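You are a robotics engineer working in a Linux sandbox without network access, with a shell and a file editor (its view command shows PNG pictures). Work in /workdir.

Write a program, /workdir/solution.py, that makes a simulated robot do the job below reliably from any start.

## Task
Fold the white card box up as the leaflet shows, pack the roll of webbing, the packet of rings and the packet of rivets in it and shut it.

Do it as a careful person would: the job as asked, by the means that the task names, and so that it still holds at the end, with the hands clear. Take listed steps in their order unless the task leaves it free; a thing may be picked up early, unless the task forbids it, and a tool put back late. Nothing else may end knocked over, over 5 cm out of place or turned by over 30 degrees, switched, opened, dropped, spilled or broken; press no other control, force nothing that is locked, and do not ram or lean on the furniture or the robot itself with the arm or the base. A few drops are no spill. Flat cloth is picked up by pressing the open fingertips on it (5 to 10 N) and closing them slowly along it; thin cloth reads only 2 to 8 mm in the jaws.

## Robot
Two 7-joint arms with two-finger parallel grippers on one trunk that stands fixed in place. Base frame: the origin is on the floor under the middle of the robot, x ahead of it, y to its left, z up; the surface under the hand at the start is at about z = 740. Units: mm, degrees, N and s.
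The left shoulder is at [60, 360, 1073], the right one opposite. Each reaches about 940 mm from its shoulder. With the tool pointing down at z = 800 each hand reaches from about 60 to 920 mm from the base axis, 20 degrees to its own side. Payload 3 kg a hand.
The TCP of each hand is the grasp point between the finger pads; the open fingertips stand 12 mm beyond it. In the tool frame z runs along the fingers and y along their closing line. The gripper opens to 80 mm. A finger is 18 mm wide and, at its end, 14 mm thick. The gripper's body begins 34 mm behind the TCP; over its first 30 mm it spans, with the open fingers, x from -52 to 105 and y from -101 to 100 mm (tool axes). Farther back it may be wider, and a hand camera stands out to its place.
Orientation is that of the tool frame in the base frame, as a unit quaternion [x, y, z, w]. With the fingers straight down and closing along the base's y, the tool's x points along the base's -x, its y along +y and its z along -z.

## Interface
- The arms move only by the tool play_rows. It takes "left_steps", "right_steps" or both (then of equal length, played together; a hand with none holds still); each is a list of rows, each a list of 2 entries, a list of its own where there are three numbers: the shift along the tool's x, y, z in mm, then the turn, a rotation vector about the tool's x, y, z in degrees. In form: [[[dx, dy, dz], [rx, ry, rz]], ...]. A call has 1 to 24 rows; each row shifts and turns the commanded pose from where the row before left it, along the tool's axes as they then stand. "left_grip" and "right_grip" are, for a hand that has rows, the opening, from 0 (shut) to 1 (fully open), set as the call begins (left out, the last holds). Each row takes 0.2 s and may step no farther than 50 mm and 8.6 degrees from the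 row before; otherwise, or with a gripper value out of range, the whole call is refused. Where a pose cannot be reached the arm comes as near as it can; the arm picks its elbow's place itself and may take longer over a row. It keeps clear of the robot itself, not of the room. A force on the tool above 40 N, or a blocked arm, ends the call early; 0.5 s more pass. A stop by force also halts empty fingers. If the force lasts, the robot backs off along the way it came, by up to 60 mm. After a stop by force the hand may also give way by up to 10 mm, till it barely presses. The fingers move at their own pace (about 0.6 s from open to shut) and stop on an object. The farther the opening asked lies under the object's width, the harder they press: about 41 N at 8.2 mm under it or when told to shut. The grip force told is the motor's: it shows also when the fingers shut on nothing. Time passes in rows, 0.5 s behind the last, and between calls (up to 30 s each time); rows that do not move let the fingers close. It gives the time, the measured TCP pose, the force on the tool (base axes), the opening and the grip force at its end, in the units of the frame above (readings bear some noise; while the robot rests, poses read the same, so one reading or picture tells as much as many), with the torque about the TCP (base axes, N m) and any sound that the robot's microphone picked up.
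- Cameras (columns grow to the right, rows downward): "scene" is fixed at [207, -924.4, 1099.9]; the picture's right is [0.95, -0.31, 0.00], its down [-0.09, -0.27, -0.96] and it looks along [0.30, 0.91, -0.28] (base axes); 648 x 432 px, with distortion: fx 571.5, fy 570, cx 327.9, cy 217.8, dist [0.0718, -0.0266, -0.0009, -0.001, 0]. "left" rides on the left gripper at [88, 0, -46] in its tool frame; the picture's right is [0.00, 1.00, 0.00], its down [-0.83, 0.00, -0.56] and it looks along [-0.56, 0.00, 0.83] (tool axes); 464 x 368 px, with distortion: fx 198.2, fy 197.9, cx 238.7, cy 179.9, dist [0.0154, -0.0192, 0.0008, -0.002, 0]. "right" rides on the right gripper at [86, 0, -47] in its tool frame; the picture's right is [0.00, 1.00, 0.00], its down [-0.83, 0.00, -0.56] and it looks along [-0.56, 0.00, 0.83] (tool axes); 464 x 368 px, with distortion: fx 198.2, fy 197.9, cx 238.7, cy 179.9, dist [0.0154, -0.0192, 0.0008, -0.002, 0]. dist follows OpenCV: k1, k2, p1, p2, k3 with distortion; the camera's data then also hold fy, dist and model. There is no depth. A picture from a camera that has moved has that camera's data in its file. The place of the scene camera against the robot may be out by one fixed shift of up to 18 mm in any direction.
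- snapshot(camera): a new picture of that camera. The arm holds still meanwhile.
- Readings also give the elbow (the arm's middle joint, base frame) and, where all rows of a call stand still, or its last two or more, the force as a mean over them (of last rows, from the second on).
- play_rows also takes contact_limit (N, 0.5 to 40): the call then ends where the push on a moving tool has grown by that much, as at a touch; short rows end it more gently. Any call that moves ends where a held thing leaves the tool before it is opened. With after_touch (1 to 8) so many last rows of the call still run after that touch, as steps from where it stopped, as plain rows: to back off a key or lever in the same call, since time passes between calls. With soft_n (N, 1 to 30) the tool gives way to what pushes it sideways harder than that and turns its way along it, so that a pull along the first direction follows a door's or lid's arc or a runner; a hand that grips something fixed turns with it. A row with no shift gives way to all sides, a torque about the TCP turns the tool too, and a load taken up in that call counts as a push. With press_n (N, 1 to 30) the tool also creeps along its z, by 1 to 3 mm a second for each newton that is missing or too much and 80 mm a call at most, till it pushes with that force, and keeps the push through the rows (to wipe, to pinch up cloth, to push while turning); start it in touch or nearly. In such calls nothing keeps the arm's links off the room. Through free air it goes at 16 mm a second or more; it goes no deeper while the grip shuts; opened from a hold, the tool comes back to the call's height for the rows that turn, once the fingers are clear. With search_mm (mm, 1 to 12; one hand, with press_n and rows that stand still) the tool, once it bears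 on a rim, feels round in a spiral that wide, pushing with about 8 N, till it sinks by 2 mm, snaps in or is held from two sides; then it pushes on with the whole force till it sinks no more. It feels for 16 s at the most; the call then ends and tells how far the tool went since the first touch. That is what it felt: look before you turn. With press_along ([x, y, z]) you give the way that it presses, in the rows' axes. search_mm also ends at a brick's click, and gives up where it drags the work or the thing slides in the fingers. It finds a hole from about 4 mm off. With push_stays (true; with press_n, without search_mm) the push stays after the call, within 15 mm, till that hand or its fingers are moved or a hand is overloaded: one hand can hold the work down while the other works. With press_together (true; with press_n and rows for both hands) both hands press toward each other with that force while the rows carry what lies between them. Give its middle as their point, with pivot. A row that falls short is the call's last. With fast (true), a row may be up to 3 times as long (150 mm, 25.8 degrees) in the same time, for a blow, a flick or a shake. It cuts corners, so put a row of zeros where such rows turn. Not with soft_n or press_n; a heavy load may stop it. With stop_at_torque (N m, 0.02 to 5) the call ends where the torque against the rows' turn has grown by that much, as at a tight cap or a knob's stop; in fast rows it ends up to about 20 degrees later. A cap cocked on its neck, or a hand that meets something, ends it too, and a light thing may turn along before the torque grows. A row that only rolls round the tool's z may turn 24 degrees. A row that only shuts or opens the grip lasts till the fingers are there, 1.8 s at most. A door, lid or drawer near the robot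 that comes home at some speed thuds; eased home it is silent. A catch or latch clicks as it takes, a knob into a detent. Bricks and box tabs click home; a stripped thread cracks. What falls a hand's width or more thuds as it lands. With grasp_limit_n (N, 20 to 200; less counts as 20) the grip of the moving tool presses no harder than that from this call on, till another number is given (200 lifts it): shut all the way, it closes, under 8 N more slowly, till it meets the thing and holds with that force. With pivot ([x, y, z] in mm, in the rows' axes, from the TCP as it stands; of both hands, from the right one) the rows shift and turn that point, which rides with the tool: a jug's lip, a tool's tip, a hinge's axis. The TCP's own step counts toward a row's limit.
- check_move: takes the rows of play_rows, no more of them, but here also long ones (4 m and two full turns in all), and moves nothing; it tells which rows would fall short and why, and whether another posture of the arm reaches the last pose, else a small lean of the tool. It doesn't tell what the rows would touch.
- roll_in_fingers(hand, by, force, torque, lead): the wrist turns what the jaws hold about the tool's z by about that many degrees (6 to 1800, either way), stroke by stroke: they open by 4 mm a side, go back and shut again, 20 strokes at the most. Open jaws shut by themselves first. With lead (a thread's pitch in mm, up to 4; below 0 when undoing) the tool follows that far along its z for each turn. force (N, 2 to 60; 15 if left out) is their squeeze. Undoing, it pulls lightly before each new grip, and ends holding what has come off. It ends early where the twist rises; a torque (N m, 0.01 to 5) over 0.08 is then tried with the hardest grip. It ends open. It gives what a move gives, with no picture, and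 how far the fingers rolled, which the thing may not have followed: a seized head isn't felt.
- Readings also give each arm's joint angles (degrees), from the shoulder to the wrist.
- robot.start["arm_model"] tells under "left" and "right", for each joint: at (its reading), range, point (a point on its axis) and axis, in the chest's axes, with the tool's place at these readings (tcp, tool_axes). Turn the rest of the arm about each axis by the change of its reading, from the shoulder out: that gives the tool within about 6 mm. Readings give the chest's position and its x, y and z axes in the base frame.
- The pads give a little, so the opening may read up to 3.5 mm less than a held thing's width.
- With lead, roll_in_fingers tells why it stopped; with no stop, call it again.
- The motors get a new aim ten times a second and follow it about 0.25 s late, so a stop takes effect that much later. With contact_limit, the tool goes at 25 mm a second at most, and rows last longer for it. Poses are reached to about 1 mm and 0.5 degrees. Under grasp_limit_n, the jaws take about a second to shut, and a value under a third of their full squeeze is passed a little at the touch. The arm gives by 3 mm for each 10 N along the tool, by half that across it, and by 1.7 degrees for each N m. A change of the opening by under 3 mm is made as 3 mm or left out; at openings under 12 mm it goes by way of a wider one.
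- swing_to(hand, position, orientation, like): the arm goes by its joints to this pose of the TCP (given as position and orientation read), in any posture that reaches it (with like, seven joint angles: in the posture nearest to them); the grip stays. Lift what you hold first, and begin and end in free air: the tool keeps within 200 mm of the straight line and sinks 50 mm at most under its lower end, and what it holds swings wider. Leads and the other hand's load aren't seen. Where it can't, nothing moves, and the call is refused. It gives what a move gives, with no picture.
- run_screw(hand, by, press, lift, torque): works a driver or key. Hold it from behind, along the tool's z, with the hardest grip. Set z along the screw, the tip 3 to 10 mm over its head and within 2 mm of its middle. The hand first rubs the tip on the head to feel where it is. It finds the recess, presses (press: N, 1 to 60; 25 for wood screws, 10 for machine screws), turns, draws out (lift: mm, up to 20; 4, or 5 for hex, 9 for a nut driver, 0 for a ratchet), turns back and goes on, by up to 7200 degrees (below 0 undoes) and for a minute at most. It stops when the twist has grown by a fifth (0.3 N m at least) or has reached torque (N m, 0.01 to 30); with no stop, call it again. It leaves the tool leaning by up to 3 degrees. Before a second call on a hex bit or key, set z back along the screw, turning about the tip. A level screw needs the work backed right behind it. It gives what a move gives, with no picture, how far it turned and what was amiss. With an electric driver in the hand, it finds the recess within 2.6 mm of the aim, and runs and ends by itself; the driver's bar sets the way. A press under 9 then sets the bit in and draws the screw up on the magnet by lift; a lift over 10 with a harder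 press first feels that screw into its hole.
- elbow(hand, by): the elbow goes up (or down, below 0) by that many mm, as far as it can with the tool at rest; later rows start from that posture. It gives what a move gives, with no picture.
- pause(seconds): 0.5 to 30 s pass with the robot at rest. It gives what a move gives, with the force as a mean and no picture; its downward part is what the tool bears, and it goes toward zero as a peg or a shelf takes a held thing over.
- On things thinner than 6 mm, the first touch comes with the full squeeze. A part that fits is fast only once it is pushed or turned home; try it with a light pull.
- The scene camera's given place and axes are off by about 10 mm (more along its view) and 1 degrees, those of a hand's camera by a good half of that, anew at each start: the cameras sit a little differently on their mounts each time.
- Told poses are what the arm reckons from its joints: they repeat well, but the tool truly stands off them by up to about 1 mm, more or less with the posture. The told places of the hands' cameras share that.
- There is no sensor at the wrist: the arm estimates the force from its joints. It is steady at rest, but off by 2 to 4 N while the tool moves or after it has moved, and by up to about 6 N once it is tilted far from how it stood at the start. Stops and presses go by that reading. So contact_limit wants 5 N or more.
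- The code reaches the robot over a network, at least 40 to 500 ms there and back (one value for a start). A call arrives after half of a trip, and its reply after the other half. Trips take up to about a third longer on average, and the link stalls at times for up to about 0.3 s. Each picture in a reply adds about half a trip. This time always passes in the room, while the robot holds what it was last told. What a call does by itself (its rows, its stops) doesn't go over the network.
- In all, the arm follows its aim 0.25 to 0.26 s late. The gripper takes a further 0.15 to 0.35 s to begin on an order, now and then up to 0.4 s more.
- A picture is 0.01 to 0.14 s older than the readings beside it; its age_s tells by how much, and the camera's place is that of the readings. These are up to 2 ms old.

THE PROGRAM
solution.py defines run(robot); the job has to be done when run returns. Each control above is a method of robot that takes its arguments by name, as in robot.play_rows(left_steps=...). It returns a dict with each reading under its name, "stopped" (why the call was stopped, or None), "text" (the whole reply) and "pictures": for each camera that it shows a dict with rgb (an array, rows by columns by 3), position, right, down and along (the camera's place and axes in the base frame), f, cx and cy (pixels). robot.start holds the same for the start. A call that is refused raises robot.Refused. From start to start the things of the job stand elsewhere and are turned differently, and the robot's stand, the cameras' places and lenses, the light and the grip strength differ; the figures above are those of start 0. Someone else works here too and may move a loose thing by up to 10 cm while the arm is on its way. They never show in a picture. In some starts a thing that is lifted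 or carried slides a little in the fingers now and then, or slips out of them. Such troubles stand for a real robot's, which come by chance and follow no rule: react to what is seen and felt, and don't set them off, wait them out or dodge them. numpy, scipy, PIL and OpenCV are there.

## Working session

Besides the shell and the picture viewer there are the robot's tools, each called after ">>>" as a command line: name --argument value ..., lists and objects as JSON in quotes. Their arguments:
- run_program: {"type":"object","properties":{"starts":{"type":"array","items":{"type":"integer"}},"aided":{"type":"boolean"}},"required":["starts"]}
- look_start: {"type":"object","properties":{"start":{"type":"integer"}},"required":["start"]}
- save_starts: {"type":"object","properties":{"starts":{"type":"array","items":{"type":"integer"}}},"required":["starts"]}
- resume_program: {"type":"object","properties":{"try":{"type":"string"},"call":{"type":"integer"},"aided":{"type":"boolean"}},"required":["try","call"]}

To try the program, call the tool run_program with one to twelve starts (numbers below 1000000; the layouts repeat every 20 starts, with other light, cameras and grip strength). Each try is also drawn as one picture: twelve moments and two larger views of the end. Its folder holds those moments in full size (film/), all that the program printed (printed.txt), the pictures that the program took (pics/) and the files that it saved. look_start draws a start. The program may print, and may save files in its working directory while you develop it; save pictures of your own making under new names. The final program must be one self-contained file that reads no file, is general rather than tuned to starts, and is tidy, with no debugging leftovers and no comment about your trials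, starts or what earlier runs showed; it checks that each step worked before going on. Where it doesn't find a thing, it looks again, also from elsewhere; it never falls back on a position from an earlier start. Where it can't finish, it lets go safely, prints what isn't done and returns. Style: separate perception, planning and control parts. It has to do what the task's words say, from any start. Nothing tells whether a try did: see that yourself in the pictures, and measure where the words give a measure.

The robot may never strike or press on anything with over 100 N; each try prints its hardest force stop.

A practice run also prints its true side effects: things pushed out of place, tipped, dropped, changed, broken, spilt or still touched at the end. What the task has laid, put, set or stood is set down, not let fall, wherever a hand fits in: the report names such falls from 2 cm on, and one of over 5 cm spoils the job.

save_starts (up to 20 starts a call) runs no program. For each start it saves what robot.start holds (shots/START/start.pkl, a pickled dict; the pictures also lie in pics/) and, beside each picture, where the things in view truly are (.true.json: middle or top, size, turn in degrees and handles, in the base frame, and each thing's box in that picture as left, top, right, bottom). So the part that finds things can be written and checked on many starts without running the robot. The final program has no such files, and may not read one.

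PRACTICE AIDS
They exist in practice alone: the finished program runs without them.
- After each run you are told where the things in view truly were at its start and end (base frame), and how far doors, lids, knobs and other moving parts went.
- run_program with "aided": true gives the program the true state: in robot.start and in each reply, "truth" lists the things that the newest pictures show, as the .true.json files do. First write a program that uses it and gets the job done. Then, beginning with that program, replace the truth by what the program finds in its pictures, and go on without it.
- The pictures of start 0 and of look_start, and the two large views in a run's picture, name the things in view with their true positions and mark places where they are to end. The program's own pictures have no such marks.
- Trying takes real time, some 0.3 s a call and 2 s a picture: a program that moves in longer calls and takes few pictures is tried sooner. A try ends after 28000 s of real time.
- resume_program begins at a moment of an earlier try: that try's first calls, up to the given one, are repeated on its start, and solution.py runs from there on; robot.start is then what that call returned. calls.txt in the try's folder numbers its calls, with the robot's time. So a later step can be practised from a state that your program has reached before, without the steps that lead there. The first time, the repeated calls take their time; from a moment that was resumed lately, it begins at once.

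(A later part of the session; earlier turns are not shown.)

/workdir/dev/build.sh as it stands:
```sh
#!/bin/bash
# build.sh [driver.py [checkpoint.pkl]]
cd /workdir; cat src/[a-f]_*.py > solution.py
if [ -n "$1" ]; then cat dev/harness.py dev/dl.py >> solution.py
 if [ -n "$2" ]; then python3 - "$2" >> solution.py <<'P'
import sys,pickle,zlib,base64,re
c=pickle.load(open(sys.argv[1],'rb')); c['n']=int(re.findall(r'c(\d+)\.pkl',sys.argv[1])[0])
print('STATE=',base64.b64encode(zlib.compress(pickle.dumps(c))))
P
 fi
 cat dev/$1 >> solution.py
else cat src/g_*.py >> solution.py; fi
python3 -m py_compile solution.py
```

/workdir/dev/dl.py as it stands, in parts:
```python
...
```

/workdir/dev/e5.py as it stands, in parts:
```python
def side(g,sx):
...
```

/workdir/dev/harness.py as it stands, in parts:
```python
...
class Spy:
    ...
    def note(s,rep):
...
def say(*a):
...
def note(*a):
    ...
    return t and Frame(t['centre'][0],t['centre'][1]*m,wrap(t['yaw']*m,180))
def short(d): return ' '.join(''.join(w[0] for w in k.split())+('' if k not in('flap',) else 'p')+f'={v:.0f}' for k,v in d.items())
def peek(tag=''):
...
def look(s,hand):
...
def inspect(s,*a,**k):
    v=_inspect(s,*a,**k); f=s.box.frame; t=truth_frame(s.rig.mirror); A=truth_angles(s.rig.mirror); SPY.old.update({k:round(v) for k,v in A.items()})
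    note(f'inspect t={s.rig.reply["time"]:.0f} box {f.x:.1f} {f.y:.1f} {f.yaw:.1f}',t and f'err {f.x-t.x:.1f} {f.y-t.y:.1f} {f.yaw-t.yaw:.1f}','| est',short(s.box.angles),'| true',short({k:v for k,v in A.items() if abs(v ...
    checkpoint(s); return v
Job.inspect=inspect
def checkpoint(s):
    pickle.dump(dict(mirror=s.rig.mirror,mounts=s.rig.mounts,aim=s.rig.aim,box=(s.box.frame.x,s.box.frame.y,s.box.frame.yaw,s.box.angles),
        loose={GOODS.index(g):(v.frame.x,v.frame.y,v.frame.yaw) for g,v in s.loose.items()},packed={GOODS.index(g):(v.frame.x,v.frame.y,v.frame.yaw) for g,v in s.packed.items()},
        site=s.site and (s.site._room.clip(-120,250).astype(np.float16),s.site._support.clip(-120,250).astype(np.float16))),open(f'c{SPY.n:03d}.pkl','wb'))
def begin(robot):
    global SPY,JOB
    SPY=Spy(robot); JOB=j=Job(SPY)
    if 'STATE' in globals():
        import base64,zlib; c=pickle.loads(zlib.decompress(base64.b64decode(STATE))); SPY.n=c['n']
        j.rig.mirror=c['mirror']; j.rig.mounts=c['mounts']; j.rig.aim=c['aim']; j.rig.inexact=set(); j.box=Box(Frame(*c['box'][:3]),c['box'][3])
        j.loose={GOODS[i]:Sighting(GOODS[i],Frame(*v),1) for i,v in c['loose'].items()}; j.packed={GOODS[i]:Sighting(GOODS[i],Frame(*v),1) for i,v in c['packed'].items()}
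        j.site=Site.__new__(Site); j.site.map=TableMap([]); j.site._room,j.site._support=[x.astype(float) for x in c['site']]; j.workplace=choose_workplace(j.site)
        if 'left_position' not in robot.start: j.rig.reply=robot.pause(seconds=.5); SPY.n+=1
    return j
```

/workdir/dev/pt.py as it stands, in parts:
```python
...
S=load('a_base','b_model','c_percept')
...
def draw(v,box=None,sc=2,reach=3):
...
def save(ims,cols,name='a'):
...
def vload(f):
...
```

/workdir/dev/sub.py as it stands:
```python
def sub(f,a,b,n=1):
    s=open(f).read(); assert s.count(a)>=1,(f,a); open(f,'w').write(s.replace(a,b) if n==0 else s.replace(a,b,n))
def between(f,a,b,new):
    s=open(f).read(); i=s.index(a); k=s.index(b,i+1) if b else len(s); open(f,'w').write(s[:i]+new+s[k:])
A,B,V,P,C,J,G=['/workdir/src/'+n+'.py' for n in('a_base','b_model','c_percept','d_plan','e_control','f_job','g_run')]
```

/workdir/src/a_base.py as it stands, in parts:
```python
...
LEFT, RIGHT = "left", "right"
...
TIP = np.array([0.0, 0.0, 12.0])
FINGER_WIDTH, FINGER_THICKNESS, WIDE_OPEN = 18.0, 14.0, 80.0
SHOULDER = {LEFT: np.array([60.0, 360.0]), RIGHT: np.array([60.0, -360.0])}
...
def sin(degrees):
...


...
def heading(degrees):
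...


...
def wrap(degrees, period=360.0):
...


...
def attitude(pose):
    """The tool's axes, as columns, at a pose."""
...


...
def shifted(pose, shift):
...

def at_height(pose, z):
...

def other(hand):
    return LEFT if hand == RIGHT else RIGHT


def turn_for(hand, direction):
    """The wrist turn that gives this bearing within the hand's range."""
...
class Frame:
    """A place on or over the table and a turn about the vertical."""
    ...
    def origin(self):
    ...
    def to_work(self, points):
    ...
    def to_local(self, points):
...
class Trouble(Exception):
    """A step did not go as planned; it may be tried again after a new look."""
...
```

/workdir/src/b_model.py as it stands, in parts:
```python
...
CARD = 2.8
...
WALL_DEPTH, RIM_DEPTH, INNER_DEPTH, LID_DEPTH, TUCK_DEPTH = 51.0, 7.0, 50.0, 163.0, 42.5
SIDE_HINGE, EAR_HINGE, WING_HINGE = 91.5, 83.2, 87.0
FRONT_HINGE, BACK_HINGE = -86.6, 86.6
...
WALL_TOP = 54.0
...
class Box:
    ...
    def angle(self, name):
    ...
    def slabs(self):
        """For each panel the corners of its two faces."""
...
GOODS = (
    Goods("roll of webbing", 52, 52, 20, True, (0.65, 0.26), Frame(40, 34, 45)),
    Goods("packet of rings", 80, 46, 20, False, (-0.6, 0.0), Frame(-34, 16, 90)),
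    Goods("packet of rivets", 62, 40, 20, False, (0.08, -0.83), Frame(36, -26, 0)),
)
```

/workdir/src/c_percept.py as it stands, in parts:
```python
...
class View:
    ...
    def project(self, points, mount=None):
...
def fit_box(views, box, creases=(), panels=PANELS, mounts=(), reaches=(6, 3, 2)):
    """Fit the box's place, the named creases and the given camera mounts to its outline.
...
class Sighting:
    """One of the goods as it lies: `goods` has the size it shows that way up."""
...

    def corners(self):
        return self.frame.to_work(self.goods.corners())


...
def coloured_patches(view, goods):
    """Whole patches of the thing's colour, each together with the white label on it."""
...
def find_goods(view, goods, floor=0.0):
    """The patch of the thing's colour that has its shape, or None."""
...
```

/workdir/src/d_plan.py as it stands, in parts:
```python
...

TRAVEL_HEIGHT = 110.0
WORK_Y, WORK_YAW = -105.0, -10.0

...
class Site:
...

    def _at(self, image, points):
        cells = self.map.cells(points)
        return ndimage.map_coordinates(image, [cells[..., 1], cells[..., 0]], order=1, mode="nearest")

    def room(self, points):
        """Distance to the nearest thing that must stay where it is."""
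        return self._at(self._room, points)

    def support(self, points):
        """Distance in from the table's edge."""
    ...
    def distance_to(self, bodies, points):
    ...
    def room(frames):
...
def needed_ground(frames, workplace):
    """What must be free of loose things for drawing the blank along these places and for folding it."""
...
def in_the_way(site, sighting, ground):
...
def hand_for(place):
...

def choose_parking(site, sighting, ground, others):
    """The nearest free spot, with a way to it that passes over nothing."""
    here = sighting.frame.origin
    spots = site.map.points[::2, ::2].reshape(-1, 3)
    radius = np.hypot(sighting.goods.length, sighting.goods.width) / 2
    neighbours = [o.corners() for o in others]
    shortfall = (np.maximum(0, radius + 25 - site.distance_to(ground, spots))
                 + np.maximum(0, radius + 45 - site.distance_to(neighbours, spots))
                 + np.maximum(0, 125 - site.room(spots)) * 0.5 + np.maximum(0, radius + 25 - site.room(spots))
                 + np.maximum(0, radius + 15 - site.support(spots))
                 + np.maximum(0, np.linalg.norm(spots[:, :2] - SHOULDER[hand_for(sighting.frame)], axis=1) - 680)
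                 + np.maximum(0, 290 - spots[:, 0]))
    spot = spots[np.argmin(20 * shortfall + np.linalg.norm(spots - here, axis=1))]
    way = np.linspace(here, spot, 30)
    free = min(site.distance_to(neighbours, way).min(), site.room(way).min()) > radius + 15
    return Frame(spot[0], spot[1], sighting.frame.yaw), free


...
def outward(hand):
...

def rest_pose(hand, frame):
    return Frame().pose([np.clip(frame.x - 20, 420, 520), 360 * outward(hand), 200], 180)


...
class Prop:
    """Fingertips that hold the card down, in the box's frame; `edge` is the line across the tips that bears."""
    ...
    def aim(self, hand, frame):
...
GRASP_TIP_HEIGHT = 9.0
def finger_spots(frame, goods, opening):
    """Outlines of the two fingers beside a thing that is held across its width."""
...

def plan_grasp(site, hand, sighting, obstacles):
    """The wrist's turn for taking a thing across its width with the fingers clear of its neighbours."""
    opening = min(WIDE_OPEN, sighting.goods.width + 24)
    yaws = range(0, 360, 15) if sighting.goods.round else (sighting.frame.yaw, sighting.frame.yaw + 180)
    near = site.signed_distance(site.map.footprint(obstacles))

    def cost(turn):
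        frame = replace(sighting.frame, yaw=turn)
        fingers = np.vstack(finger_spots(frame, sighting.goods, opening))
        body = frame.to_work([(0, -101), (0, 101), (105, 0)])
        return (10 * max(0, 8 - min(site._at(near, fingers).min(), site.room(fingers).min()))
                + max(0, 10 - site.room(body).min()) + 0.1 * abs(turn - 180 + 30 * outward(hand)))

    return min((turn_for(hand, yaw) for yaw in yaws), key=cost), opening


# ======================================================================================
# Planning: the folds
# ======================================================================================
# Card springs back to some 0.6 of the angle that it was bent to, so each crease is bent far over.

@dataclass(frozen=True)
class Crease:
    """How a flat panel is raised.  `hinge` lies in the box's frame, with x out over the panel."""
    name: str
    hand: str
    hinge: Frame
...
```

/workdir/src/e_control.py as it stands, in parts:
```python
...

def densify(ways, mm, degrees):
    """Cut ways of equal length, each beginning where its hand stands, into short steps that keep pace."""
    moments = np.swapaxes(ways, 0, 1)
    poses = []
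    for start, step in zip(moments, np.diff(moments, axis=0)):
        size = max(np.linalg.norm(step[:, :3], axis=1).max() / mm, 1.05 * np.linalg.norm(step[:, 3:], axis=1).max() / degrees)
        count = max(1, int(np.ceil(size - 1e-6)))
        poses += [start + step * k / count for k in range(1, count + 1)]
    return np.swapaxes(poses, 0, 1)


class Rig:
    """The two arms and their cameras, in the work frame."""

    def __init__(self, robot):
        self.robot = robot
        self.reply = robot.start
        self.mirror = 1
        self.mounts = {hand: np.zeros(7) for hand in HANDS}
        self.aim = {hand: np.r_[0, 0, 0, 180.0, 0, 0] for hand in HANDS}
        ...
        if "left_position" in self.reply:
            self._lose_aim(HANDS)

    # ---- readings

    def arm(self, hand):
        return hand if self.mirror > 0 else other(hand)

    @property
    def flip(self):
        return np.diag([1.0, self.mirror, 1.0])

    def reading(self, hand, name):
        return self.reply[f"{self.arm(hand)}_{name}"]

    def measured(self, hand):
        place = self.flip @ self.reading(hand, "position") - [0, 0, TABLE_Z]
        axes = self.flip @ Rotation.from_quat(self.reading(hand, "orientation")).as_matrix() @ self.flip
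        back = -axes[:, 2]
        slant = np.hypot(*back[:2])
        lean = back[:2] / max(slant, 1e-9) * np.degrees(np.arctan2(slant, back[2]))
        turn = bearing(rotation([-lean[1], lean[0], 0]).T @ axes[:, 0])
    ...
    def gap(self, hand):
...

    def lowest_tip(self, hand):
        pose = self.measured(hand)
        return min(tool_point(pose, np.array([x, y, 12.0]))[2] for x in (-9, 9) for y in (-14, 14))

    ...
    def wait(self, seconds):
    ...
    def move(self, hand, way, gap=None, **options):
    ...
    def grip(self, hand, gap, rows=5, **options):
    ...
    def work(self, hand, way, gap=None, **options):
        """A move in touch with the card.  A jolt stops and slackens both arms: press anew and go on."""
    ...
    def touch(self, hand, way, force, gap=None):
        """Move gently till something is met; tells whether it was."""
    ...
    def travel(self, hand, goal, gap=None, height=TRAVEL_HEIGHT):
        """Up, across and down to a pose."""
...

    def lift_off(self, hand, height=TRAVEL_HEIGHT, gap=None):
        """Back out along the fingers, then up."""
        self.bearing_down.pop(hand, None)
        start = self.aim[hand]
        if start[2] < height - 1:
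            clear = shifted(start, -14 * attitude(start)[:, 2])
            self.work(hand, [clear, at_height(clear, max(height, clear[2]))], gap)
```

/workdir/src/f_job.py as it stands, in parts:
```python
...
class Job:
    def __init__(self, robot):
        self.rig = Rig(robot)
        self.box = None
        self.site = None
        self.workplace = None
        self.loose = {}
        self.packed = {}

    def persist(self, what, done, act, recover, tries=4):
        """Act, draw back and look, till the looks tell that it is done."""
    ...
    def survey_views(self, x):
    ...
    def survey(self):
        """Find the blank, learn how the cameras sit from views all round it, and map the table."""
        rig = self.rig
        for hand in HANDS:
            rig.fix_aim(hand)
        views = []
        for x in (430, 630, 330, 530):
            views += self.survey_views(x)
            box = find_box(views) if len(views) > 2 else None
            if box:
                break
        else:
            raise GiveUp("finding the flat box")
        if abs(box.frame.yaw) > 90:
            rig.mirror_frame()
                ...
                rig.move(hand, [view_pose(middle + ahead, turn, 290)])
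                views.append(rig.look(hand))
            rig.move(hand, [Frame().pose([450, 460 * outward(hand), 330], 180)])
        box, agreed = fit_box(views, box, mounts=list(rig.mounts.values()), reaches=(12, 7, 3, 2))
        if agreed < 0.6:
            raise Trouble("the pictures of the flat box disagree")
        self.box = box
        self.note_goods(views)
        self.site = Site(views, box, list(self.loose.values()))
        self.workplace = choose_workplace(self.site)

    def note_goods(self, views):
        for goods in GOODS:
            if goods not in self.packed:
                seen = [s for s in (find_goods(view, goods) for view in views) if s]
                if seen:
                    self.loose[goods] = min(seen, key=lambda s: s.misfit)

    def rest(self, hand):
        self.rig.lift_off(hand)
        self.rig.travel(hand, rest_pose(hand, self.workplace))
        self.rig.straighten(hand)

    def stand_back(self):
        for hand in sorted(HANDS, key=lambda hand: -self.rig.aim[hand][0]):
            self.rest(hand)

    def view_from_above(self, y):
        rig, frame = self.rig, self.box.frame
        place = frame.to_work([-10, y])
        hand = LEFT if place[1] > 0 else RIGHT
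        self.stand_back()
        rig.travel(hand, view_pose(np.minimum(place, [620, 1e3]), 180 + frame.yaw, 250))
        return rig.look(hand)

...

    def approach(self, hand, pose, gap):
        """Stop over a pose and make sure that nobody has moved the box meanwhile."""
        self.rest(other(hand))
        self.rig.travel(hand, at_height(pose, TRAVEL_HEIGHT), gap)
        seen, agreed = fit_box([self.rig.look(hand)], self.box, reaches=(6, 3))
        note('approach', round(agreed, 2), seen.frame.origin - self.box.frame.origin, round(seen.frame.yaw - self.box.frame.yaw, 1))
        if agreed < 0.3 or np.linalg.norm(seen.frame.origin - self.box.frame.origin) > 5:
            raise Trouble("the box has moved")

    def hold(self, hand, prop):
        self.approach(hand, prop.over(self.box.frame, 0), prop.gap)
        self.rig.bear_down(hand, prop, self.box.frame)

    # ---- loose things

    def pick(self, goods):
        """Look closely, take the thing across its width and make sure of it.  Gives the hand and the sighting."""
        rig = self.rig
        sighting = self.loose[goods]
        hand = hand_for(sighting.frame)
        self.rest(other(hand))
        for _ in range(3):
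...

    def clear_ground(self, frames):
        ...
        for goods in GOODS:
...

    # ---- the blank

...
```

```bash
cd /workdir/dev && python3 - <<'E'
from sub import *
sub(B,"Frame(40, 34, 45)","Frame(-40, -17)"); sub(B,"Frame(-34, 16, 90)","Frame(0, 52)"); sub(B,"Frame(36, -26, 0)","Frame(38, -22)")
sub(P,"def _at(self","def _value(self"); sub(P,"self._at(","self._value(",0)
between(P,"def choose_parking","# =====",'''def choose_parking(site, sighting, ground, neighbours):
    """The nearest spot that is out of the way and leaves room for the hand."""
    spots = site.map.points[::2, ::2].reshape(-1, 3)
    radius = sighting.goods.radius
    shortfall = (np.maximum(0, radius + 25 - site.distance_to(ground, spots))
                 + np.maximum(0, radius + 45 - site.distance_to(neighbours, spots))
                 + np.maximum(0, 125 - site.room(spots)) * 0.5 + np.maximum(0, radius + 25 - site.room(spots))
                 + np.maximum(0, radius + 15 - site.support(spots))
                 + np.maximum(0, np.linalg.norm(spots[:, :2] - SHOULDER[hand_for(sighting.frame)], axis=1) - 680)
                 + np.maximum(0, 290 - spots[:, 0]))
    return spots[np.argmin(20 * shortfall + np.linalg.norm(spots - sighting.frame.origin, axis=1))]


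def within_walls(box, sighting):
    return bool((abs(box.frame.to_local(sighting.frame.origin)[:2]) < [SIDE_HINGE, BACK_HINGE]).all())


def well_packed(box, sighting):
    """Whether the thing lies in the box, under the lid's height and clear of where the flap and the wings go."""
    x, y, z = box.frame.to_local(sighting.corners()).T
    return abs(x).max() < 82 and y.min() > -69 and y.max() < 86 and z.max() < 47


''')
between(P,"def plan_grasp","# =====",'''def plan_grasp(site, hand, sighting, obstacles):
    """The wrist's turn for taking a thing across its width with the fingers clear of its neighbours."""
    opening = min(WIDE_OPEN, sighting.goods.width + 24)
    yaws = range(0, 360, 15) if sighting.goods.round else (sighting.frame.yaw, sighting.frame.yaw + 180)

    def cost(turn):
        frame = replace(sighting.frame, yaw=turn)
        fingers = np.vstack(finger_spots(frame, sighting.goods, opening))
        body = frame.to_work([(0, -101), (0, 101), (105, 0)])
        return (10 * max(0, 8 - min(site.distance_to(obstacles, fingers).min(), site.room(fingers).min()))
                + max(0, 10 - site.room(body).min()) + 0.1 * abs(turn - 180 + 30 * outward(hand)))

    return min((turn_for(hand, yaw) for yaw in yaws), key=cost), opening


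def plan_carry(site, start, goal, obstacles, radius):
    """The way from over one pose to over another: low above the bare table, high above things, and on the robot's side."""
    corner = (start + goal) / 2
    corner[0] = min(start[0], goal[0])
    way = densify([[start, corner, goal]], 15, 8)[0]
    near = np.minimum(site.distance_to(obstacles, way), site.room(way)) < radius + 12
    lifts = ndimage.maximum_filter1d(np.where(near, WALL_TOP + 12, 15), 3)
    return [shifted(pose, [0, 0, lift]) for pose, lift in zip([start, *way], [lifts[0], *lifts])]


''')
s=open(C).read(); i=s.index('def densify'); k=s.index('class Rig'); dz=s[i:k]; open(C,'w').write(s[:i]+s[k:])
sub(A,'def other(hand)',dz+'def other(hand)')
sub(B,'''    def corners(self):
        if self.round''','''    @property
    def radius(self):
        return np.linalg.norm(self.corners()[:, :2], axis=1).max()

    def corners(self):
        if self.round''')
open(P,'a').write('''

LID_CREASES = ("back wall", "lid")
LID_STATES = ((0, 0), (8, 1), (19, 2), (30, 8), (40, 18), (47, 30), (50, 42), (56, 52), (68, 62), (80, 72), (87, 80), (88, 92))
RIM_HOLDER = Prop((0, -88), 270, (0, -35), gap=76, edge=5, level=50.5, depth=5.5)


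class LidWay:
    """One hand lifts the lid by its flap, gets behind it and lays it over; the other tucks the flap in."""
    # Back wall, lid, how far from the lid's crease the finger bears, and the finger's lean.
    RAISING = ((50, 32, 140, 30), (55, 38, 100, 30), (72, 38, 90, 20), (88, 38, 88, 12), (91, 45, 88, 12), (91, 52, 89, 12))

    def __init__(self, frame):
        self.frame = frame

    @staticmethod
    def on_lid(back, lid, along, out=0.0):
        total = back + lid
        return WALL_DEPTH * heading(back) + along * heading(total) + out * heading(total - 90) + [BACK_HINGE, CARD / 2]

    def flap_grip(self, angle, reach=17.0):
        direction = 88 + 0.85 * angle
        return self.frame.pose([0, *(self.on_lid(angle, 0, LID_DEPTH) + reach * heading(direction))], 180, (0, 90 - direction))

    def finger(self, place, lean):
        return self.frame.pose([0, *place], 90, (0, lean), TIP - [FINGER_WIDTH / 2, 0, 0])

    def pushing(self, back, lid, along, lean=12):
        heel = FINGER_WIDTH * max(0, sin(back + lid + lean - 180))
        return self.finger(self.on_lid(back, lid, along, CARD / 2 + heel), lean)

    def raising(self, back, lid):
        """From above to behind the lid as it stands, and on till it leans over the box."""
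        def under_edge(back, lid, along):
            return self.finger(self.on_lid(back, lid, along) - 22 * heading(60), 30)

        total = back + lid
        way = [under_edge(*stage) for stage in ((17, 0, 195), (17, 0, 175), (20, 0, 160), (32, 12, 163), (40, 22, 163))
               if stage[0] + stage[1] > total - 45 or stage[0] == 40]
        return [at_height(way[0], 240), *way, *(self.pushing(*stage) for stage in self.RAISING)]

    def lowering(self, start, end):
        return [self.pushing(90, lid, 90 + (lid - 52) / 5) for lid in np.linspace(start, end, 6)[1:]]

    def tucking(self, y):
        """The leading edges of the open fingertips, a little over the rim."""
        return self.frame.pose([0, y, 70], 270, (0, -30), TIP - [FINGER_WIDTH / 2, 0, 0])
''')
sub(J,"        self.loose = {}\n        self.packed = {}\n","        self.places = {}\n")
between(J,"    def note_goods","    def rest",'''    def note_goods(self, views):
        for goods in GOODS:
            seen = [s for s in (find_goods(view, goods) for view in views) if s]
            if seen:
                self.places[goods] = min(seen, key=lambda s: s.misfit)

    def search(self, goods):
        """Look the table over for a thing whose place is not known."""
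        for x in SURVEY_XS:
            if goods not in self.places:
                self.stand_back()
                self.note_goods(self.survey_views(x))
        if goods not in self.places:
            raise Trouble(f"the {goods.name} is not to be seen")

''')
sub(J,"for x in (430, 630, 330, 530):","for x in SURVEY_XS:")
sub(P,"TRAVEL_HEIGHT = 110.0\n","TRAVEL_HEIGHT, VIEW_HEIGHT = 110.0, 250.0\nSURVEY_XS = (430, 630, 330, 530)\n")
sub(J,"list(self.loose.values())","list(self.places.values())")
sub(J,"180 + frame.yaw, 250))","180 + frame.yaw, VIEW_HEIGHT), height=VIEW_HEIGHT)")
between(J,"    def approach","    def hold",'''    def confirm_box(self, hand):
        """Make sure that nobody has moved the box since it was last seen."""
        seen, agreed = fit_box([self.rig.look(hand)], self.box, reaches=(6, 3))
        note('approach', round(agreed, 2), seen.frame.origin - self.box.frame.origin, round(seen.frame.yaw - self.box.frame.yaw, 1))
        if agreed < 0.3 or np.linalg.norm(seen.frame.origin - self.box.frame.origin) > 5:
            raise Trouble("the box has moved")

    def approach(self, hand, pose, gap):
        self.rest(other(hand))
        self.rig.travel(hand, at_height(pose, TRAVEL_HEIGHT), gap)
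        self.confirm_box(hand)

''')
between(J,"    # ---- loose things","    # ---- the blank",'''    # ---- the goods

    def obstacles(self, goods):
        """What stands up from the table beside this thing."""
        raised = [corners for corners in self.box.slabs().values() if corners[..., 2].max() > 10]
        return raised + [sighting.corners() for neighbour, sighting in self.places.items() if neighbour is not goods]

    def pick(self, goods):
        """Look closely, take the thing across its width and make sure of it.  Gives the hand and the sighting."""
        rig = self.rig
        self.search(goods)
        sighting = self.places.pop(goods)
        hand = hand_for(sighting.frame)
        self.rest(other(hand))
        for _ in range(3):
            turn, opening = plan_grasp(self.site, hand, sighting, self.obstacles(goods))
            rig.travel(hand, Frame().pose(np.r_[sighting.frame.origin[:2], TRAVEL_HEIGHT], turn), WIDE_OPEN)
            before, sighting = sighting, find_goods(rig.look(hand), goods)
            if sighting is None:
                raise Trouble(f"the {goods.name} is no longer there")
            if np.linalg.norm(sighting.frame.origin - before.frame.origin) < 15:
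                break
        if not sighting.goods.round:
            turn += wrap(sighting.frame.yaw - turn, 180)
        floor = CARD if within_walls(self.box, sighting) else 0.0

        def pose(z):
            return Frame().pose(np.r_[sighting.frame.origin[:2], floor + z], turn)

        rig.move(hand, [pose(TRAVEL_HEIGHT - 30)], opening)
        rig.move(hand, [pose(WALL_TOP + 10 if floor else sighting.goods.height + 12)])
        if rig.touch(hand, [pose(GRASP_TIP_HEIGHT)], 12):
            raise Trouble(f"the fingers came down on something beside the {goods.name}")
        rig.grip(hand, 0, rows=6)
        note('picked', goods.name, rig.gap(hand), sighting.goods.width, sighting.frame, round(sighting.misfit, 1))
        if abs(rig.gap(hand) + 1 - sighting.goods.width) > 5:
            rig.grip(hand, opening)
            raise Trouble(f"the fingers missed the {goods.name}")
        return hand, sighting

    def set_down(self, hand, goal):
        """Lower the thing till it bears, wherever it now sits in the fingers, and let go."""
        rig = self.rig
        rig.move(hand, [shifted(goal, [0, 0, 13])], mm=15)
        rig.touch(hand, [shifted(goal, [0, 0, -1.5])], 7)
        rig.grip(hand, rig.gap(hand) + 11)

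    def transfer(self, goods, choose_goal, before_lowering=None):
        """Carry a thing to a pose.  If that goes wrong while it is still held, it is put back."""
        rig = self.rig
        hand, sighting = self.pick(goods)
        start, obstacles = rig.aim[hand], self.obstacles(goods)
        goal = choose_goal(hand, sighting)
        try:
            rig.move(hand, plan_carry(self.site, start, goal, obstacles, sighting.goods.radius), mm=20)
            if abs(rig.gap(hand) + 1 - sighting.goods.width) > 5:
                raise Trouble(f"the {goods.name} has slipped out")
            if before_lowering:
                before_lowering(hand)
            self.set_down(hand, goal)
        except Trouble:
            if rig.holds_something(hand):
                rig.travel(hand, shifted(start, [0, 0, 20]), height=WALL_TOP + 25)
                self.set_down(hand, start)
            raise
        return replace(sighting, frame=Frame(*goal[:2], goal[3]))

    def park(self, goods, ground):
        def spot(hand, sighting):
            place = choose_parking(self.site, sighting, ground, self.obstacles(goods))
            return Frame().pose(place + [0, 0, GRASP_TIP_HEIGHT], self.rig.aim[hand][3])

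        self.places[goods] = self.transfer(goods, spot)

    def clear_ground(self, frames):
        ground = needed_ground(frames, self.workplace)

        def aside(goods):
            sighting = self.places.get(goods)
            return sighting and (within_walls(self.box, sighting) or not in_the_way(self.site, sighting, ground))

        def look_again(goods):
            self.stand_back()
            self.search(goods)

        for goods in GOODS:
            self.persist(f"moving the {goods.name} aside", lambda: aside(goods),
                         lambda: self.park(goods, ground), lambda: look_again(goods))

    def is_packed(self, goods):
        return goods in self.places and well_packed(self.box, self.places[goods])

    def pack(self, goods):
        def berth(hand, sighting):
            return self.box.frame.pose(goods.berth.origin + [0, 0, CARD + GRASP_TIP_HEIGHT], 180)

        self.persist(f"packing the {goods.name}", lambda: self.is_packed(goods),
                     lambda: self.transfer(goods, berth, self.confirm_box), self.inspect, tries=6)

''')
open(J,'a').write('''
    def lift_lid(self, way):
        """Bend the back wall's crease by the flap, so that the lid stays up far enough to get behind it."""
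        rig = self.rig
        rig.travel(LEFT, way.flap_grip(0, 60), 44)
        rig.move(LEFT, [way.flap_grip(0)], mm=10)
        try:
            rig.grip(LEFT, 0, rows=6, grasp_limit_n=20)
            if not 0.8 < rig.gap(LEFT) < 6:
                raise Trouble("the fingers missed the flap")
            rig.move(LEFT, [way.flap_grip(angle) for angle in (*range(3, 70, 3), *range(66, 29, -4))])
        finally:
            rig.grip(LEFT, 30, grasp_limit_n=200)
        rig.move(LEFT, [way.flap_grip(30, 70)], mm=12)

    def close_lid(self):
        rig, way = self.rig, LidWay(self.box.frame)
        back, lid = map(self.box.angle, LID_CREASES)
        self.hold(RIGHT, RIM_HOLDER)
        if back + lid < 14:
            self.lift_lid(way)
        peek('lifted')
        raising = way.raising(back, lid)
        rig.travel(LEFT, raising[1], 0, height=raising[0][2])
        rig.work(LEFT, raising[2:], mm=7)
        peek('raised')
        rig.lift_off(RIGHT, 0)
        rig.move(RIGHT, [way.tucking(-108)])
        peek('let go')
        rig.work(LEFT, way.lowering(52, 72))
        peek('72')
        rig.work(RIGHT, [way.tucking(-71.5)], mm=4)
        peek('pushed')
        rig.work(LEFT, way.lowering(72, 78.5))
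        peek('tucked')
        rig.move(RIGHT, [way.tucking(-125)], mm=10)
        peek('away')
        rig.work(LEFT, way.lowering(78.5, 93))
        peek('down')
        rig.wait(20)
        rig.move(LEFT, [shifted(rig.aim[LEFT], [0, 0, 30])], mm=4)
        peek('free')

    def shut(self):
        guesses = [dict(zip(LID_CREASES, angles)) for angles in LID_STATES]
        self.persist("shutting the lid", lambda: sum(map(self.box.angle, LID_CREASES)) > 172,
                     self.close_lid, lambda: self.inspect(0, [guesses]))
''')
sub(C,'''    def lowest_tip''','''    def holds_something(self, hand):
        return self.gap(hand) > 10 and self.reading(hand, "gripper_force") > 10

    def lowest_tip''')
between(C,"    def lift_off","",'''    def let_up(self, hand):
        """Back out along the fingers."""
        self.bearing_down.pop(hand, None)
        return shifted(self.aim[hand], -14 * attitude(self.aim[hand])[:, 2])

    def lift_off(self, hand):
        clear = self.let_up(hand)
        if self.aim[hand][2] < TRAVEL_HEIGHT - 1:
            self.work(hand, [clear, at_height(clear, max(TRAVEL_HEIGHT, clear[2]))])
''')
sub(J,'''        rig.lift_off(RIGHT, 0)
        rig.move(RIGHT, [way.tucking(-108)])
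''','''        rig.work(RIGHT, [rig.let_up(RIGHT), way.tucking(-108)], mm=8)
''')
H='/workdir/dev/harness.py'
sub(H,"s.loose.items()},packed={GOODS.index(g):(v.frame.x,v.frame.y,v.frame.yaw) for g,v in s.packed.items()},","s.places.items()},")
sub(H,"j.loose={","j.places={"); sub(H,"; j.packed={GOODS[i]:Sighting(GOODS[i],Frame(*v),1) for i,v in c['packed'].items()}","")
sub(H,"return ' '.join(''.join(w[0] for w in k.split())+('' if k not in('flap',) else 'p')+f'={v:.0f}' for k,v in d.items())","return ' '.join(''.join(w[0] for w in k.split())+{'flap':'p','wing':'g'}.get(k.split()[-1],'')+f'={v:.0f}' for k,v in d.items())")
sub(H,"    checkpoint(s); return v","    if s.box.angle('flap')>60: note('    goods',*[f'{g.name[-6:]} {s.box.frame.to_local(p.frame.origin)[:2]} {wrap(p.frame.yaw-f.yaw,180):.0f} h{p.goods.height} m{p.misfit:.1f}' for g,p in s.places.items()])\n    checkpoint(s); return v")
E
cd ..; cat > dev/d2.py <<'E'
def run(robot):
    j=begin(robot); rig=j.rig
    try:
        for g in GOODS: j.pack(g)
        j.shut()
    except (GiveUp,Trouble) as e: say('END',type(e).__name__,e)
E
cat > dev/lg.sh <<'E'
#!/bin/bash
cd /workdir; for d in $(ls -d runs/* | tail -${1:-1}); do echo "== $d"; grep -v -e straighten -e '  ->' $d/log.txt; done
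E
bash dev/build.sh d2.py runs/067_start4/c256.pkl
```

```text
(no output)
```

>>> resume_program --try "067_start4" --call 256 --aided true

```text
start 4: the program ran to its end; ended at 1010 s after 157 calls; force stops 0; side effects: set rings was dropped, not set down; packet of rings was let fall 6 cm into its place; picture: runs/068_start4/film.png
truly, at the start (base frame, mm): white card box middle [475.0, 110.0, 741.0], turned 157.0 degrees; roll of webbing middle [356.0, -367.0, 750.0], turned 50.0 degrees; white card box inside top [474.0, 108.0, 743.0], turned 157.0 degrees; packet of rings middle [470.0, -269.0, 750.0], turned 89.0 degrees; packet of rivets middle [663.0, 385.0, 750.0], turned 170.0 degrees; white card box front wall middle [518.0, 213.0, 741.0], turned to -0.0 degrees (shut 90.0, open 0.0); white card box wall top middle [530.0, 240.0, 741.0], turned to -0.0 degrees (shut 90.0, open 0.0); white card box right front ear middle [411.0, 259.0, 741.0], turned to -0.0 degrees (shut 90.0, open 0.0); white card box inner wall middle [541.0, 266.0, 741.0], turned to -0.0 degrees (shut 90.0, open 0.0); white card box right side middle [367.0, 155.0, 741.0], turned to 0.0 degrees (shut 90.0, open 0.0); white card box left front ear middle [626.0, 168.0, 741.0], turned to -0.0 degrees (shut 90.0, open 0.0); white card box left side middle [583.0, 64.0, 741.0], turned to 0.0 degrees (shut 90.0, open 0.0); white card box back wall middle [431.0, 6.0, 741.0], turned to -0.0 degrees (shut 90.0, open 0.0); white card box right back ear middle [324.0, 52.0, 741.0], turned to 0.0 degrees (shut 90.0, open 0.0); white card box left lid wing middle [487.0, -137.0, 741.0], turned to 0.0 degrees (shut 90.0, open 0.0); white card box left back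 ear middle [539.0, -39.0, 741.0], turned to 0.0 degrees (shut 90.0, open 0.0)
truly, at the end (base frame, mm): white card box middle [422.0, 103.0, 741.0], turned -168.0 degrees; roll of webbing middle [379.0, 112.0, 753.0], turned 32.0 degrees; white card box inside top [422.0, 102.0, 743.0], turned -168.0 degrees; packet of rings middle [433.0, 56.0, 753.0], turned 10.0 degrees; packet of rivets middle [663.0, 385.0, 750.0], turned 170.0 degrees; white card box wall top middle [404.0, 185.0, 793.0], turned to 80.5 degrees (shut 90.0, open 0.0); white card box left side middle [512.0, 123.0, 767.0], turned to 88.7 degrees (shut 90.0, open 0.0); white card box left back ear middle [502.0, 34.0, 768.0], turned to 86.1 degrees (shut 90.0, open 0.0); white card box inner wall middle [405.0, 181.0, 769.0], turned to 98.5 degrees (shut 90.0, open 0.0); white card box front wall middle [403.0, 188.0, 767.0], turned to 89.5 degrees (shut 90.0, open 0.0); white card box lid flap middle [488.0, -194.0, 762.0], turned to 78.8 degrees (shut 90.0, open 0.0); white card box right back ear middle [378.0, 5.0, 768.0], turned to 83.7 degrees (shut 90.0, open 0.0); white card box right side middle [332.0, 84.0, 767.0], turned to 88.7 degrees (shut 90.0, open 0.0); white card box back wall middle [446.0, -6.0, 742.0], turned to 0.0 degrees (shut 90.0, open 0.0); white card box right lid wing middle [385.0, -133.0, 761.0], turned to 89.0 degrees (shut 90.0, open 0.0); white card box left lid wing middle [555.0, -95.0, 761.0], turned to 88.7 degrees (shut 90.0, open 0.0)
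truly, parts that move: white card box front wall turns from 90 (shut) to 0 (open) degrees: -0 at the start, -0 to 89.5 on the way, 89.5 at the end; white card box wall top turns from 90 (shut) to 0 (open) degrees: -0 at the start, -0 to 80.9 on the way, 80.5 at the end; white card box right front ear turns from 90 (shut) to 0 (open) degrees: -0 at the start, -0 to 89.6 on the way, 89.6 at the end; white card box inner wall turns from 90 (shut) to 0 (open) degrees: -0 at the start, -0 to 98.5 on the way, 98.5 at the end; white card box right side turns from 90 (shut) to 0 (open) degrees: 0 at the start, 0 to 88.8 on the way, 88.7 at the end; white card box left front ear turns from 90 (shut) to 0 (open) degrees: -0 at the start, -0 to 89.6 on the way, 89.6 at the end; white card box left side turns from 90 (shut) to 0 (open) degrees: 0 at the start, 0 to 88.8 on the way, 88.7 at the end; white card box back wall turns from 90 (shut) to 0 (open) degrees: -0 at the start, -0.1 to -0 on the way, 0 at the end
[308] STOP ['pack', 'transfer'] stopped in row 4 (left hand): the held thing left the tool; the commanded pose is now the measured one
packing the packet of rings: stopped in row 4 (left hand): the held thing left the tool; the commanded pose is now the measured one
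[404] STOP ['pack', 'transfer'] stopped in row 6 (left hand): the held thing left the tool; the commanded pose is now the measured one
packing the packet of rings: stopped in row 6 (left hand): the held thing left the tool; the commanded pose is now the measured one
END GiveUp packing the packet of rings
```

```bash
bash /workdir/dev/lg.sh
```

```text
== runs/068_start4
[262] picked roll of webbing 52.8 52 Frame(x=np.float64(356.261795376364), y=np.float64(365.7365878082177), yaw=np.float64(-2.6250441499410635), z=0.0) 0.5
[265] approach 0.46 [-0.3  1.8  0. ] -0.2
[273] inspect t=730 box 422.9 -104.3 -12.5 err 0.9 -1.3 -0.5 | est ns=89 nfe=83 nbe=85 fs=89 ffe=84 fbe=87 fw=89 r=80 iw=100 fwg=88 nwg=88 fp=78 | true r=81 fs=89 fbe=86 iw=98 fw=90 fp=79 nfe=90 nbe=84 ns=89 nwg=89
[273]     goods  rings [-46.  458.9] -76 h20 m1.0 rivets [ 297.9 -224. ] 20 h20 m1.0 ebbing [-40.1 -19.2] 11 h20 m0.4
[280] picked packet of rings 45.0 46 Frame(x=np.float64(475.72647111103777), y=np.float64(352.0128663278489), yaw=np.float64(91.65754530077275), z=0.0) 0.5
[283] approach 0.55 [-2.   0.3  0. ] -0.5
[296] inspect t=779 box 422.9 -104.2 -12.5 err 0.9 -1.2 -0.5 | est ns=89 nfe=83 nbe=85 fs=89 ffe=84 fbe=87 fw=89 r=80 iw=100 fwg=88 nwg=88 fp=78 | true r=81 fs=89 fbe=86 iw=98 fw=90 fp=79 nfe=90 nbe=84 ns=89 nwg=89
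[296]     goods rivets [ 297.9 -224.1] 20 h20 m1.0 ebbing [-39.9 -19.2] 8 h20 m0.4
[307] picked packet of rings 45.2 46 Frame(x=np.float64(437.5132390305737), y=np.float64(-55.75091515947993), yaw=np.float64(167.87338398303888), z=0.0) 0.7
[317] inspect t=820 box 422.9 -104.4 -12.5 err 0.9 -1.4 -0.5 | est ns=89 nfe=83 nbe=85 fs=89 ffe=84 fbe=87 fw=89 r=80 iw=100 fwg=88 nwg=88 fp=78 | true r=81 fs=89 fbe=86 iw=98 fw=90 fp=79 nbe=84 ns=89 nwg=89 fwg=89
[317]     goods rivets [ 298.  -223.6] 21 h20 m1.2 ebbing [-40.2 -19.2] 13 h20 m0.5
[328] picked packet of rings 45.2 46 Frame(x=np.float64(438.770140697189), y=np.float64(-57.16186160217226), yaw=np.float64(-10.601928570935797), z=0.0) 0.4
[330] approach 0.48 [-1.2  0.   0. ] -0.3
[342] inspect t=869 box 422.9 -104.4 -12.5 err 0.9 -0.4 -0.5 | est ns=89 nfe=83 nbe=85 fs=89 ffe=84 fbe=87 fw=89 r=80 iw=100 fwg=88 nwg=88 fp=78 | true r=81 fs=89 fbe=86 iw=98 fw=90 fp=79 nbe=84 ns=89 nwg=89 fwg=89
[342]     goods rivets [ 297.4 -222.9] 24 h20 m1.5 ebbing [-40.1 -19. ] 10 h20 m0.5
[353] picked packet of rings 45.2 46 Frame(x=np.float64(434.81777618504873), y=np.float64(-54.426369490594354), yaw=np.float64(167.3692972776825), z=0.0) 1.0
[355] approach 0.44 [-1.3 -0.6  0. ] -0.3
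[367] inspect t=919 box 422.7 -104.3 -12.4 err 0.7 -0.3 -0.4 | est ns=89 nfe=83 nbe=85 fs=89 ffe=84 fbe=87 fw=89 r=80 iw=100 fwg=88 nwg=88 fp=78 | true r=81 fs=89 fbe=86 iw=98 fw=90 fp=79 nbe=84 ns=89 nwg=89 fwg=89
[367]     goods rivets [ 296.6 -223.2] 24 h20 m1.4 ebbing [-40.1 -19.2] 11 h20 m0.4
[378] picked packet of rings 45.2 46 Frame(x=np.float64(434.5470311002215), y=np.float64(-54.57308471855129), yaw=np.float64(-12.210065837986608), z=0.0) 1.1
[380] approach 0.57 [-0.7 -0.6  0. ] -0.2
[392] inspect t=968 box 422.9 -104.3 -12.5 err 0.9 -0.3 -0.5 | est ns=89 nfe=83 nbe=85 fs=89 ffe=84 fbe=87 fw=89 r=80 iw=100 fwg=88 nwg=88 fp=78 | true r=80 fs=89 fbe=86 iw=98 fw=90 fp=79 nbe=84 ns=89 nwg=89 fwg=89
[392]     goods rivets [ 296.5 -222.6] 25 h20 m1.7 ebbing [-40.1 -19.3] 13 h20 m0.4
[403] picked packet of rings 45.2 46 Frame(x=np.float64(433.80465713034306), y=np.float64(-55.08152752145247), yaw=np.float64(-12.214311946888897), z=0.0) 1.1
[413] inspect t=1009 box 422.9 -104.1 -12.4 err 0.9 -1.1 -0.4 | est ns=89 nfe=83 nbe=85 fs=89 ffe=84 fbe=87 fw=89 r=80 iw=100 fwg=88 nwg=88 fp=78 | true r=80 fs=89 fbe=86 iw=98 fw=90 fp=79 nbe=84 ns=89 nwg=89 fwg=89
[413]     goods rivets [ 297.8 -224.2] 21 h20 m1.2 ebbing [-40.2 -19.2] 7 h20 m0.5
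```

```bash
cd /workdir/dev && python3 - <<'E'
from pt import *
ims=[]
for n in (296,283,305):
    try: v=vload(f'../runs/068_start4/v{n}.pkl')
    except Exception as e: print(e); continue
    ims.append(draw(v,None,1.5))
    print([ (g.name,[p.sum() for p in S.coloured_patches(v,g)]) for g in S.GOODS])
save(ims,2)
E
ls ../runs/068_start4/*.pkl | tr '\n' ' '; cd ..; cat > dev/d3.py <<'E'
def run(robot):
    robot.pause(seconds=1)
E
bash dev/build.sh d3.py
```

```text
[('roll of webbing', [np.int64(1042)]), ('packet of rings', [np.int64(362)]), ('packet of rivets', [])]
[('roll of webbing', [np.int64(6004)]), ('packet of rings', []), ('packet of rivets', [])]
[Errno 2] No such file or directory: '../runs/068_start4/v305.pkl'
../runs/068_start4/c273.pkl ../runs/068_start4/c296.pkl ../runs/068_start4/c317.pkl ../runs/068_start4/c342.pkl ../runs/068_start4/c367.pkl ../runs/068_start4/c392.pkl ../runs/068_start4/c413.pkl ../runs/068_start4/v258.pkl ../runs/068_start4/v265.pkl ../runs/068_start4/v273.pkl ../runs/068_start4/v276.pkl ../runs/068_start4/v283.pkl ../runs/068_start4/v296.pkl ../runs/068_start4/v299.pkl ../runs/068_start4/v300.pkl ../runs/068_start4/v303.pkl ../runs/068_start4/v317.pkl ../runs/068_start4/v320.pkl ../runs/068_start4/v321.pkl ../runs/068_start4/v324.pkl ../runs/068_start4/v330.pkl ../runs/068_start4/v342.pkl ../runs/068_start4/v345.pkl ../runs/068_start4/v346.pkl ../runs/068_start4/v349.pkl ../runs/068_start4/v355.pkl ../runs/068_start4/v367.pkl ../runs/068_start4/v370.pkl ../runs/068_start4/v371.pkl ../runs/068_start4/v374.pkl ../runs/068_start4/v380.pkl ../runs/068_start4/v392.pkl ../runs/068_start4/v395.pkl ../runs/068_start4/v396.pkl ../runs/068_start4/v399.pkl ../runs/068_start4/v413.pkl 
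```

View /workdir/view/a.png

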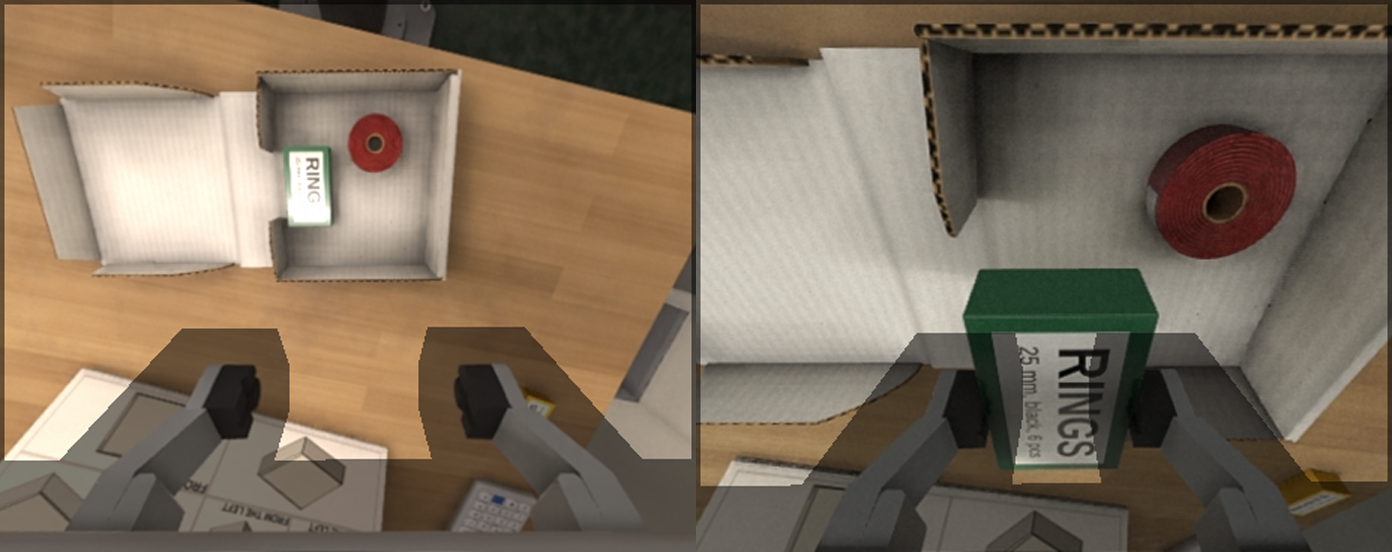

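>>> resume_program --try "068_start4" --call 342

```text
start 4: the program ran to its end; ended at 874 s after 1 calls; force stops 0; side effects: set rings was dropped, not set down; packet of rings was let fall 20 cm into its place; picture: runs/069_start4/film.png
truly, at the start (base frame, mm): white card box middle [475.0, 110.0, 741.0], turned 157.0 degrees; roll of webbing middle [356.0, -367.0, 750.0], turned 50.0 degrees; white card box inside top [474.0, 108.0, 743.0], turned 157.0 degrees; packet of rings middle [470.0, -269.0, 750.0], turned 89.0 degrees; packet of rivets middle [663.0, 385.0, 750.0], turned 170.0 degrees; white card box front wall middle [518.0, 213.0, 741.0], turned to -0.0 degrees (shut 90.0, open 0.0); white card box wall top middle [530.0, 240.0, 741.0], turned to -0.0 degrees (shut 90.0, open 0.0); white card box right front ear middle [411.0, 259.0, 741.0], turned to -0.0 degrees (shut 90.0, open 0.0); white card box inner wall middle [541.0, 266.0, 741.0], turned to -0.0 degrees (shut 90.0, open 0.0); white card box right side middle [367.0, 155.0, 741.0], turned to 0.0 degrees (shut 90.0, open 0.0); white card box left front ear middle [626.0, 168.0, 741.0], turned to -0.0 degrees (shut 90.0, open 0.0); white card box left side middle [583.0, 64.0, 741.0], turned to 0.0 degrees (shut 90.0, open 0.0); white card box back wall middle [431.0, 6.0, 741.0], turned to -0.0 degrees (shut 90.0, open 0.0); white card box right back ear middle [324.0, 52.0, 741.0], turned to 0.0 degrees (shut 90.0, open 0.0); white card box left lid wing middle [487.0, -137.0, 741.0], turned to 0.0 degrees (shut 90.0, open 0.0); white card box left back ear middle [539.0, -39.0, 741.0], turned to 0.0 degrees (shut 90.0, open 0.0)
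truly, at the end (base frame, mm): white card box middle [422.0, 104.0, 741.0], turned -168.0 degrees; roll of webbing middle [379.0, 113.0, 753.0], turned 32.0 degrees; white card box inside top [422.0, 102.0, 743.0], turned -168.0 degrees; packet of rings middle [417.0, 360.0, 750.0], turned 0.0 degrees; packet of rivets middle [663.0, 385.0, 750.0], turned 170.0 degrees; white card box wall top middle [404.0, 185.0, 793.0], turned to 80.6 degrees (shut 90.0, open 0.0); white card box left side middle [512.0, 123.0, 767.0], turned to 88.7 degrees (shut 90.0, open 0.0); white card box left back ear middle [502.0, 34.0, 768.0], turned to 86.1 degrees (shut 90.0, open 0.0); white card box inner wall middle [405.0, 181.0, 769.0], turned to 98.5 degrees (shut 90.0, open 0.0); white card box front wall middle [403.0, 188.0, 767.0], turned to 89.5 degrees (shut 90.0, open 0.0); white card box lid flap middle [488.0, -194.0, 762.0], turned to 78.8 degrees (shut 90.0, open 0.0); white card box right back ear middle [378.0, 6.0, 768.0], turned to 83.7 degrees (shut 90.0, open 0.0); white card box right side middle [332.0, 84.0, 767.0], turned to 88.7 degrees (shut 90.0, open 0.0); white card box back wall middle [446.0, -6.0, 742.0], turned to 0.0 degrees (shut 90.0, open 0.0); white card box right lid wing middle [385.0, -133.0, 761.0], turned to 89.0 degrees (shut 90.0, open 0.0); white card box left lid wing middle [555.0, -95.0, 761.0], turned to 88.7 degrees (shut 90.0, open 0.0)
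truly, parts that move: white card box front wall turns from 90 (shut) to 0 (open) degrees: -0 at the start, -0 to 89.5 on the way, 89.5 at the end; white card box wall top turns from 90 (shut) to 0 (open) degrees: -0 at the start, -0 to 80.6 on the way, 80.6 at the end; white card box right front ear turns from 90 (shut) to 0 (open) degrees: -0 at the start, -0 to 89.6 on the way, 89.6 at the end; white card box inner wall turns from 90 (shut) to 0 (open) degrees: -0 at the start, -0 to 98.5 on the way, 98.5 at the end; white card box right side turns from 90 (shut) to 0 (open) degrees: 0 at the start, 0 to 88.7 on the way, 88.7 at the end; white card box left front ear turns from 90 (shut) to 0 (open) degrees: -0 at the start, -0 to 89.6 on the way, 89.6 at the end; white card box left side turns from 90 (shut) to 0 (open) degrees: 0 at the start, 0 to 88.8 on the way, 88.7 at the end; white card box back wall turns from 90 (shut) to 0 (open) degrees: -0 at the start, -0 to -0 on the way, 0 at the end
```

```bash
cd /workdir/dev && python3 - <<'E'
from pt import *
import cv2
ims=[]
for n in (296,342,299,300):
    v=vload(f'../runs/068_start4/v{n}.pkl'); g=S.GOODS[1]
    hue=np.array(g.hue); st=v.hue@hue/(hue@hue); off=np.linalg.norm(v.hue-st[...,None]*hue,axis=2)
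    c=v.project(np.array([435.,-55,22])).astype(int); sl=np.s_[max(0,c[1]-45):c[1]+45,max(0,c[0]-45):c[0]+45]
    a=v.rgb[sl].astype(np.uint8); b=np.dstack([(st>.55)*255,(st>.35)*255,(st>.2)*255])[sl].astype(np.uint8); d=np.dstack([(v.card>.45)*255,(off<.3)*120,v.light*0])[sl].astype(np.uint8)
    ims+=[cv2.resize(x,(300,300),interpolation=0) for x in (a,b,d)]
save(ims,6)
E
cat t5.py | head -40
```

```text
from pt import *
bad=[];E=[]
for i in range(20):
    s=pickle.load(open(f'../shots/{i}/start.pkl','rb')); T={}
    for c in('scene','left','right'):
        d=json.load(open(f'../shots/{i}/pics/000_{c}.true.json')); d=d['things'] if isinstance(d,dict) else d
        for x in d: T[x['name']]=x; T[x['name'],c]=x
    for k in('left','right'):
        v=S.View(s['pictures'][k],pose_of(s,k),80,1,np.zeros(7))
        for g in S.GOODS:
            f=S.find_goods(v,g); t=T[g.name]
            px=v.project(S.Frame(*t['centre'][:2],t['yaw']).to_work(g.corners())); vis=all(S.sample(v.usable,px+o,0).all() for o in([5,5],[-5,5],[0,-5]))
            if f:
                e=np.hypot(f.frame.x-t['centre'][0],f.frame.y-t['centre'][1]); E.append((e,f.misfit))
                if e>15 or f.goods.height!=20: bad.append((i,k,g.name,round(e),round(f.misfit,1),f.goods.height))
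            elif vis: bad.append((i,k,g.name,'missed'))
print(len(E),np.percentile(E,[50,90,100],axis=0),bad)
```

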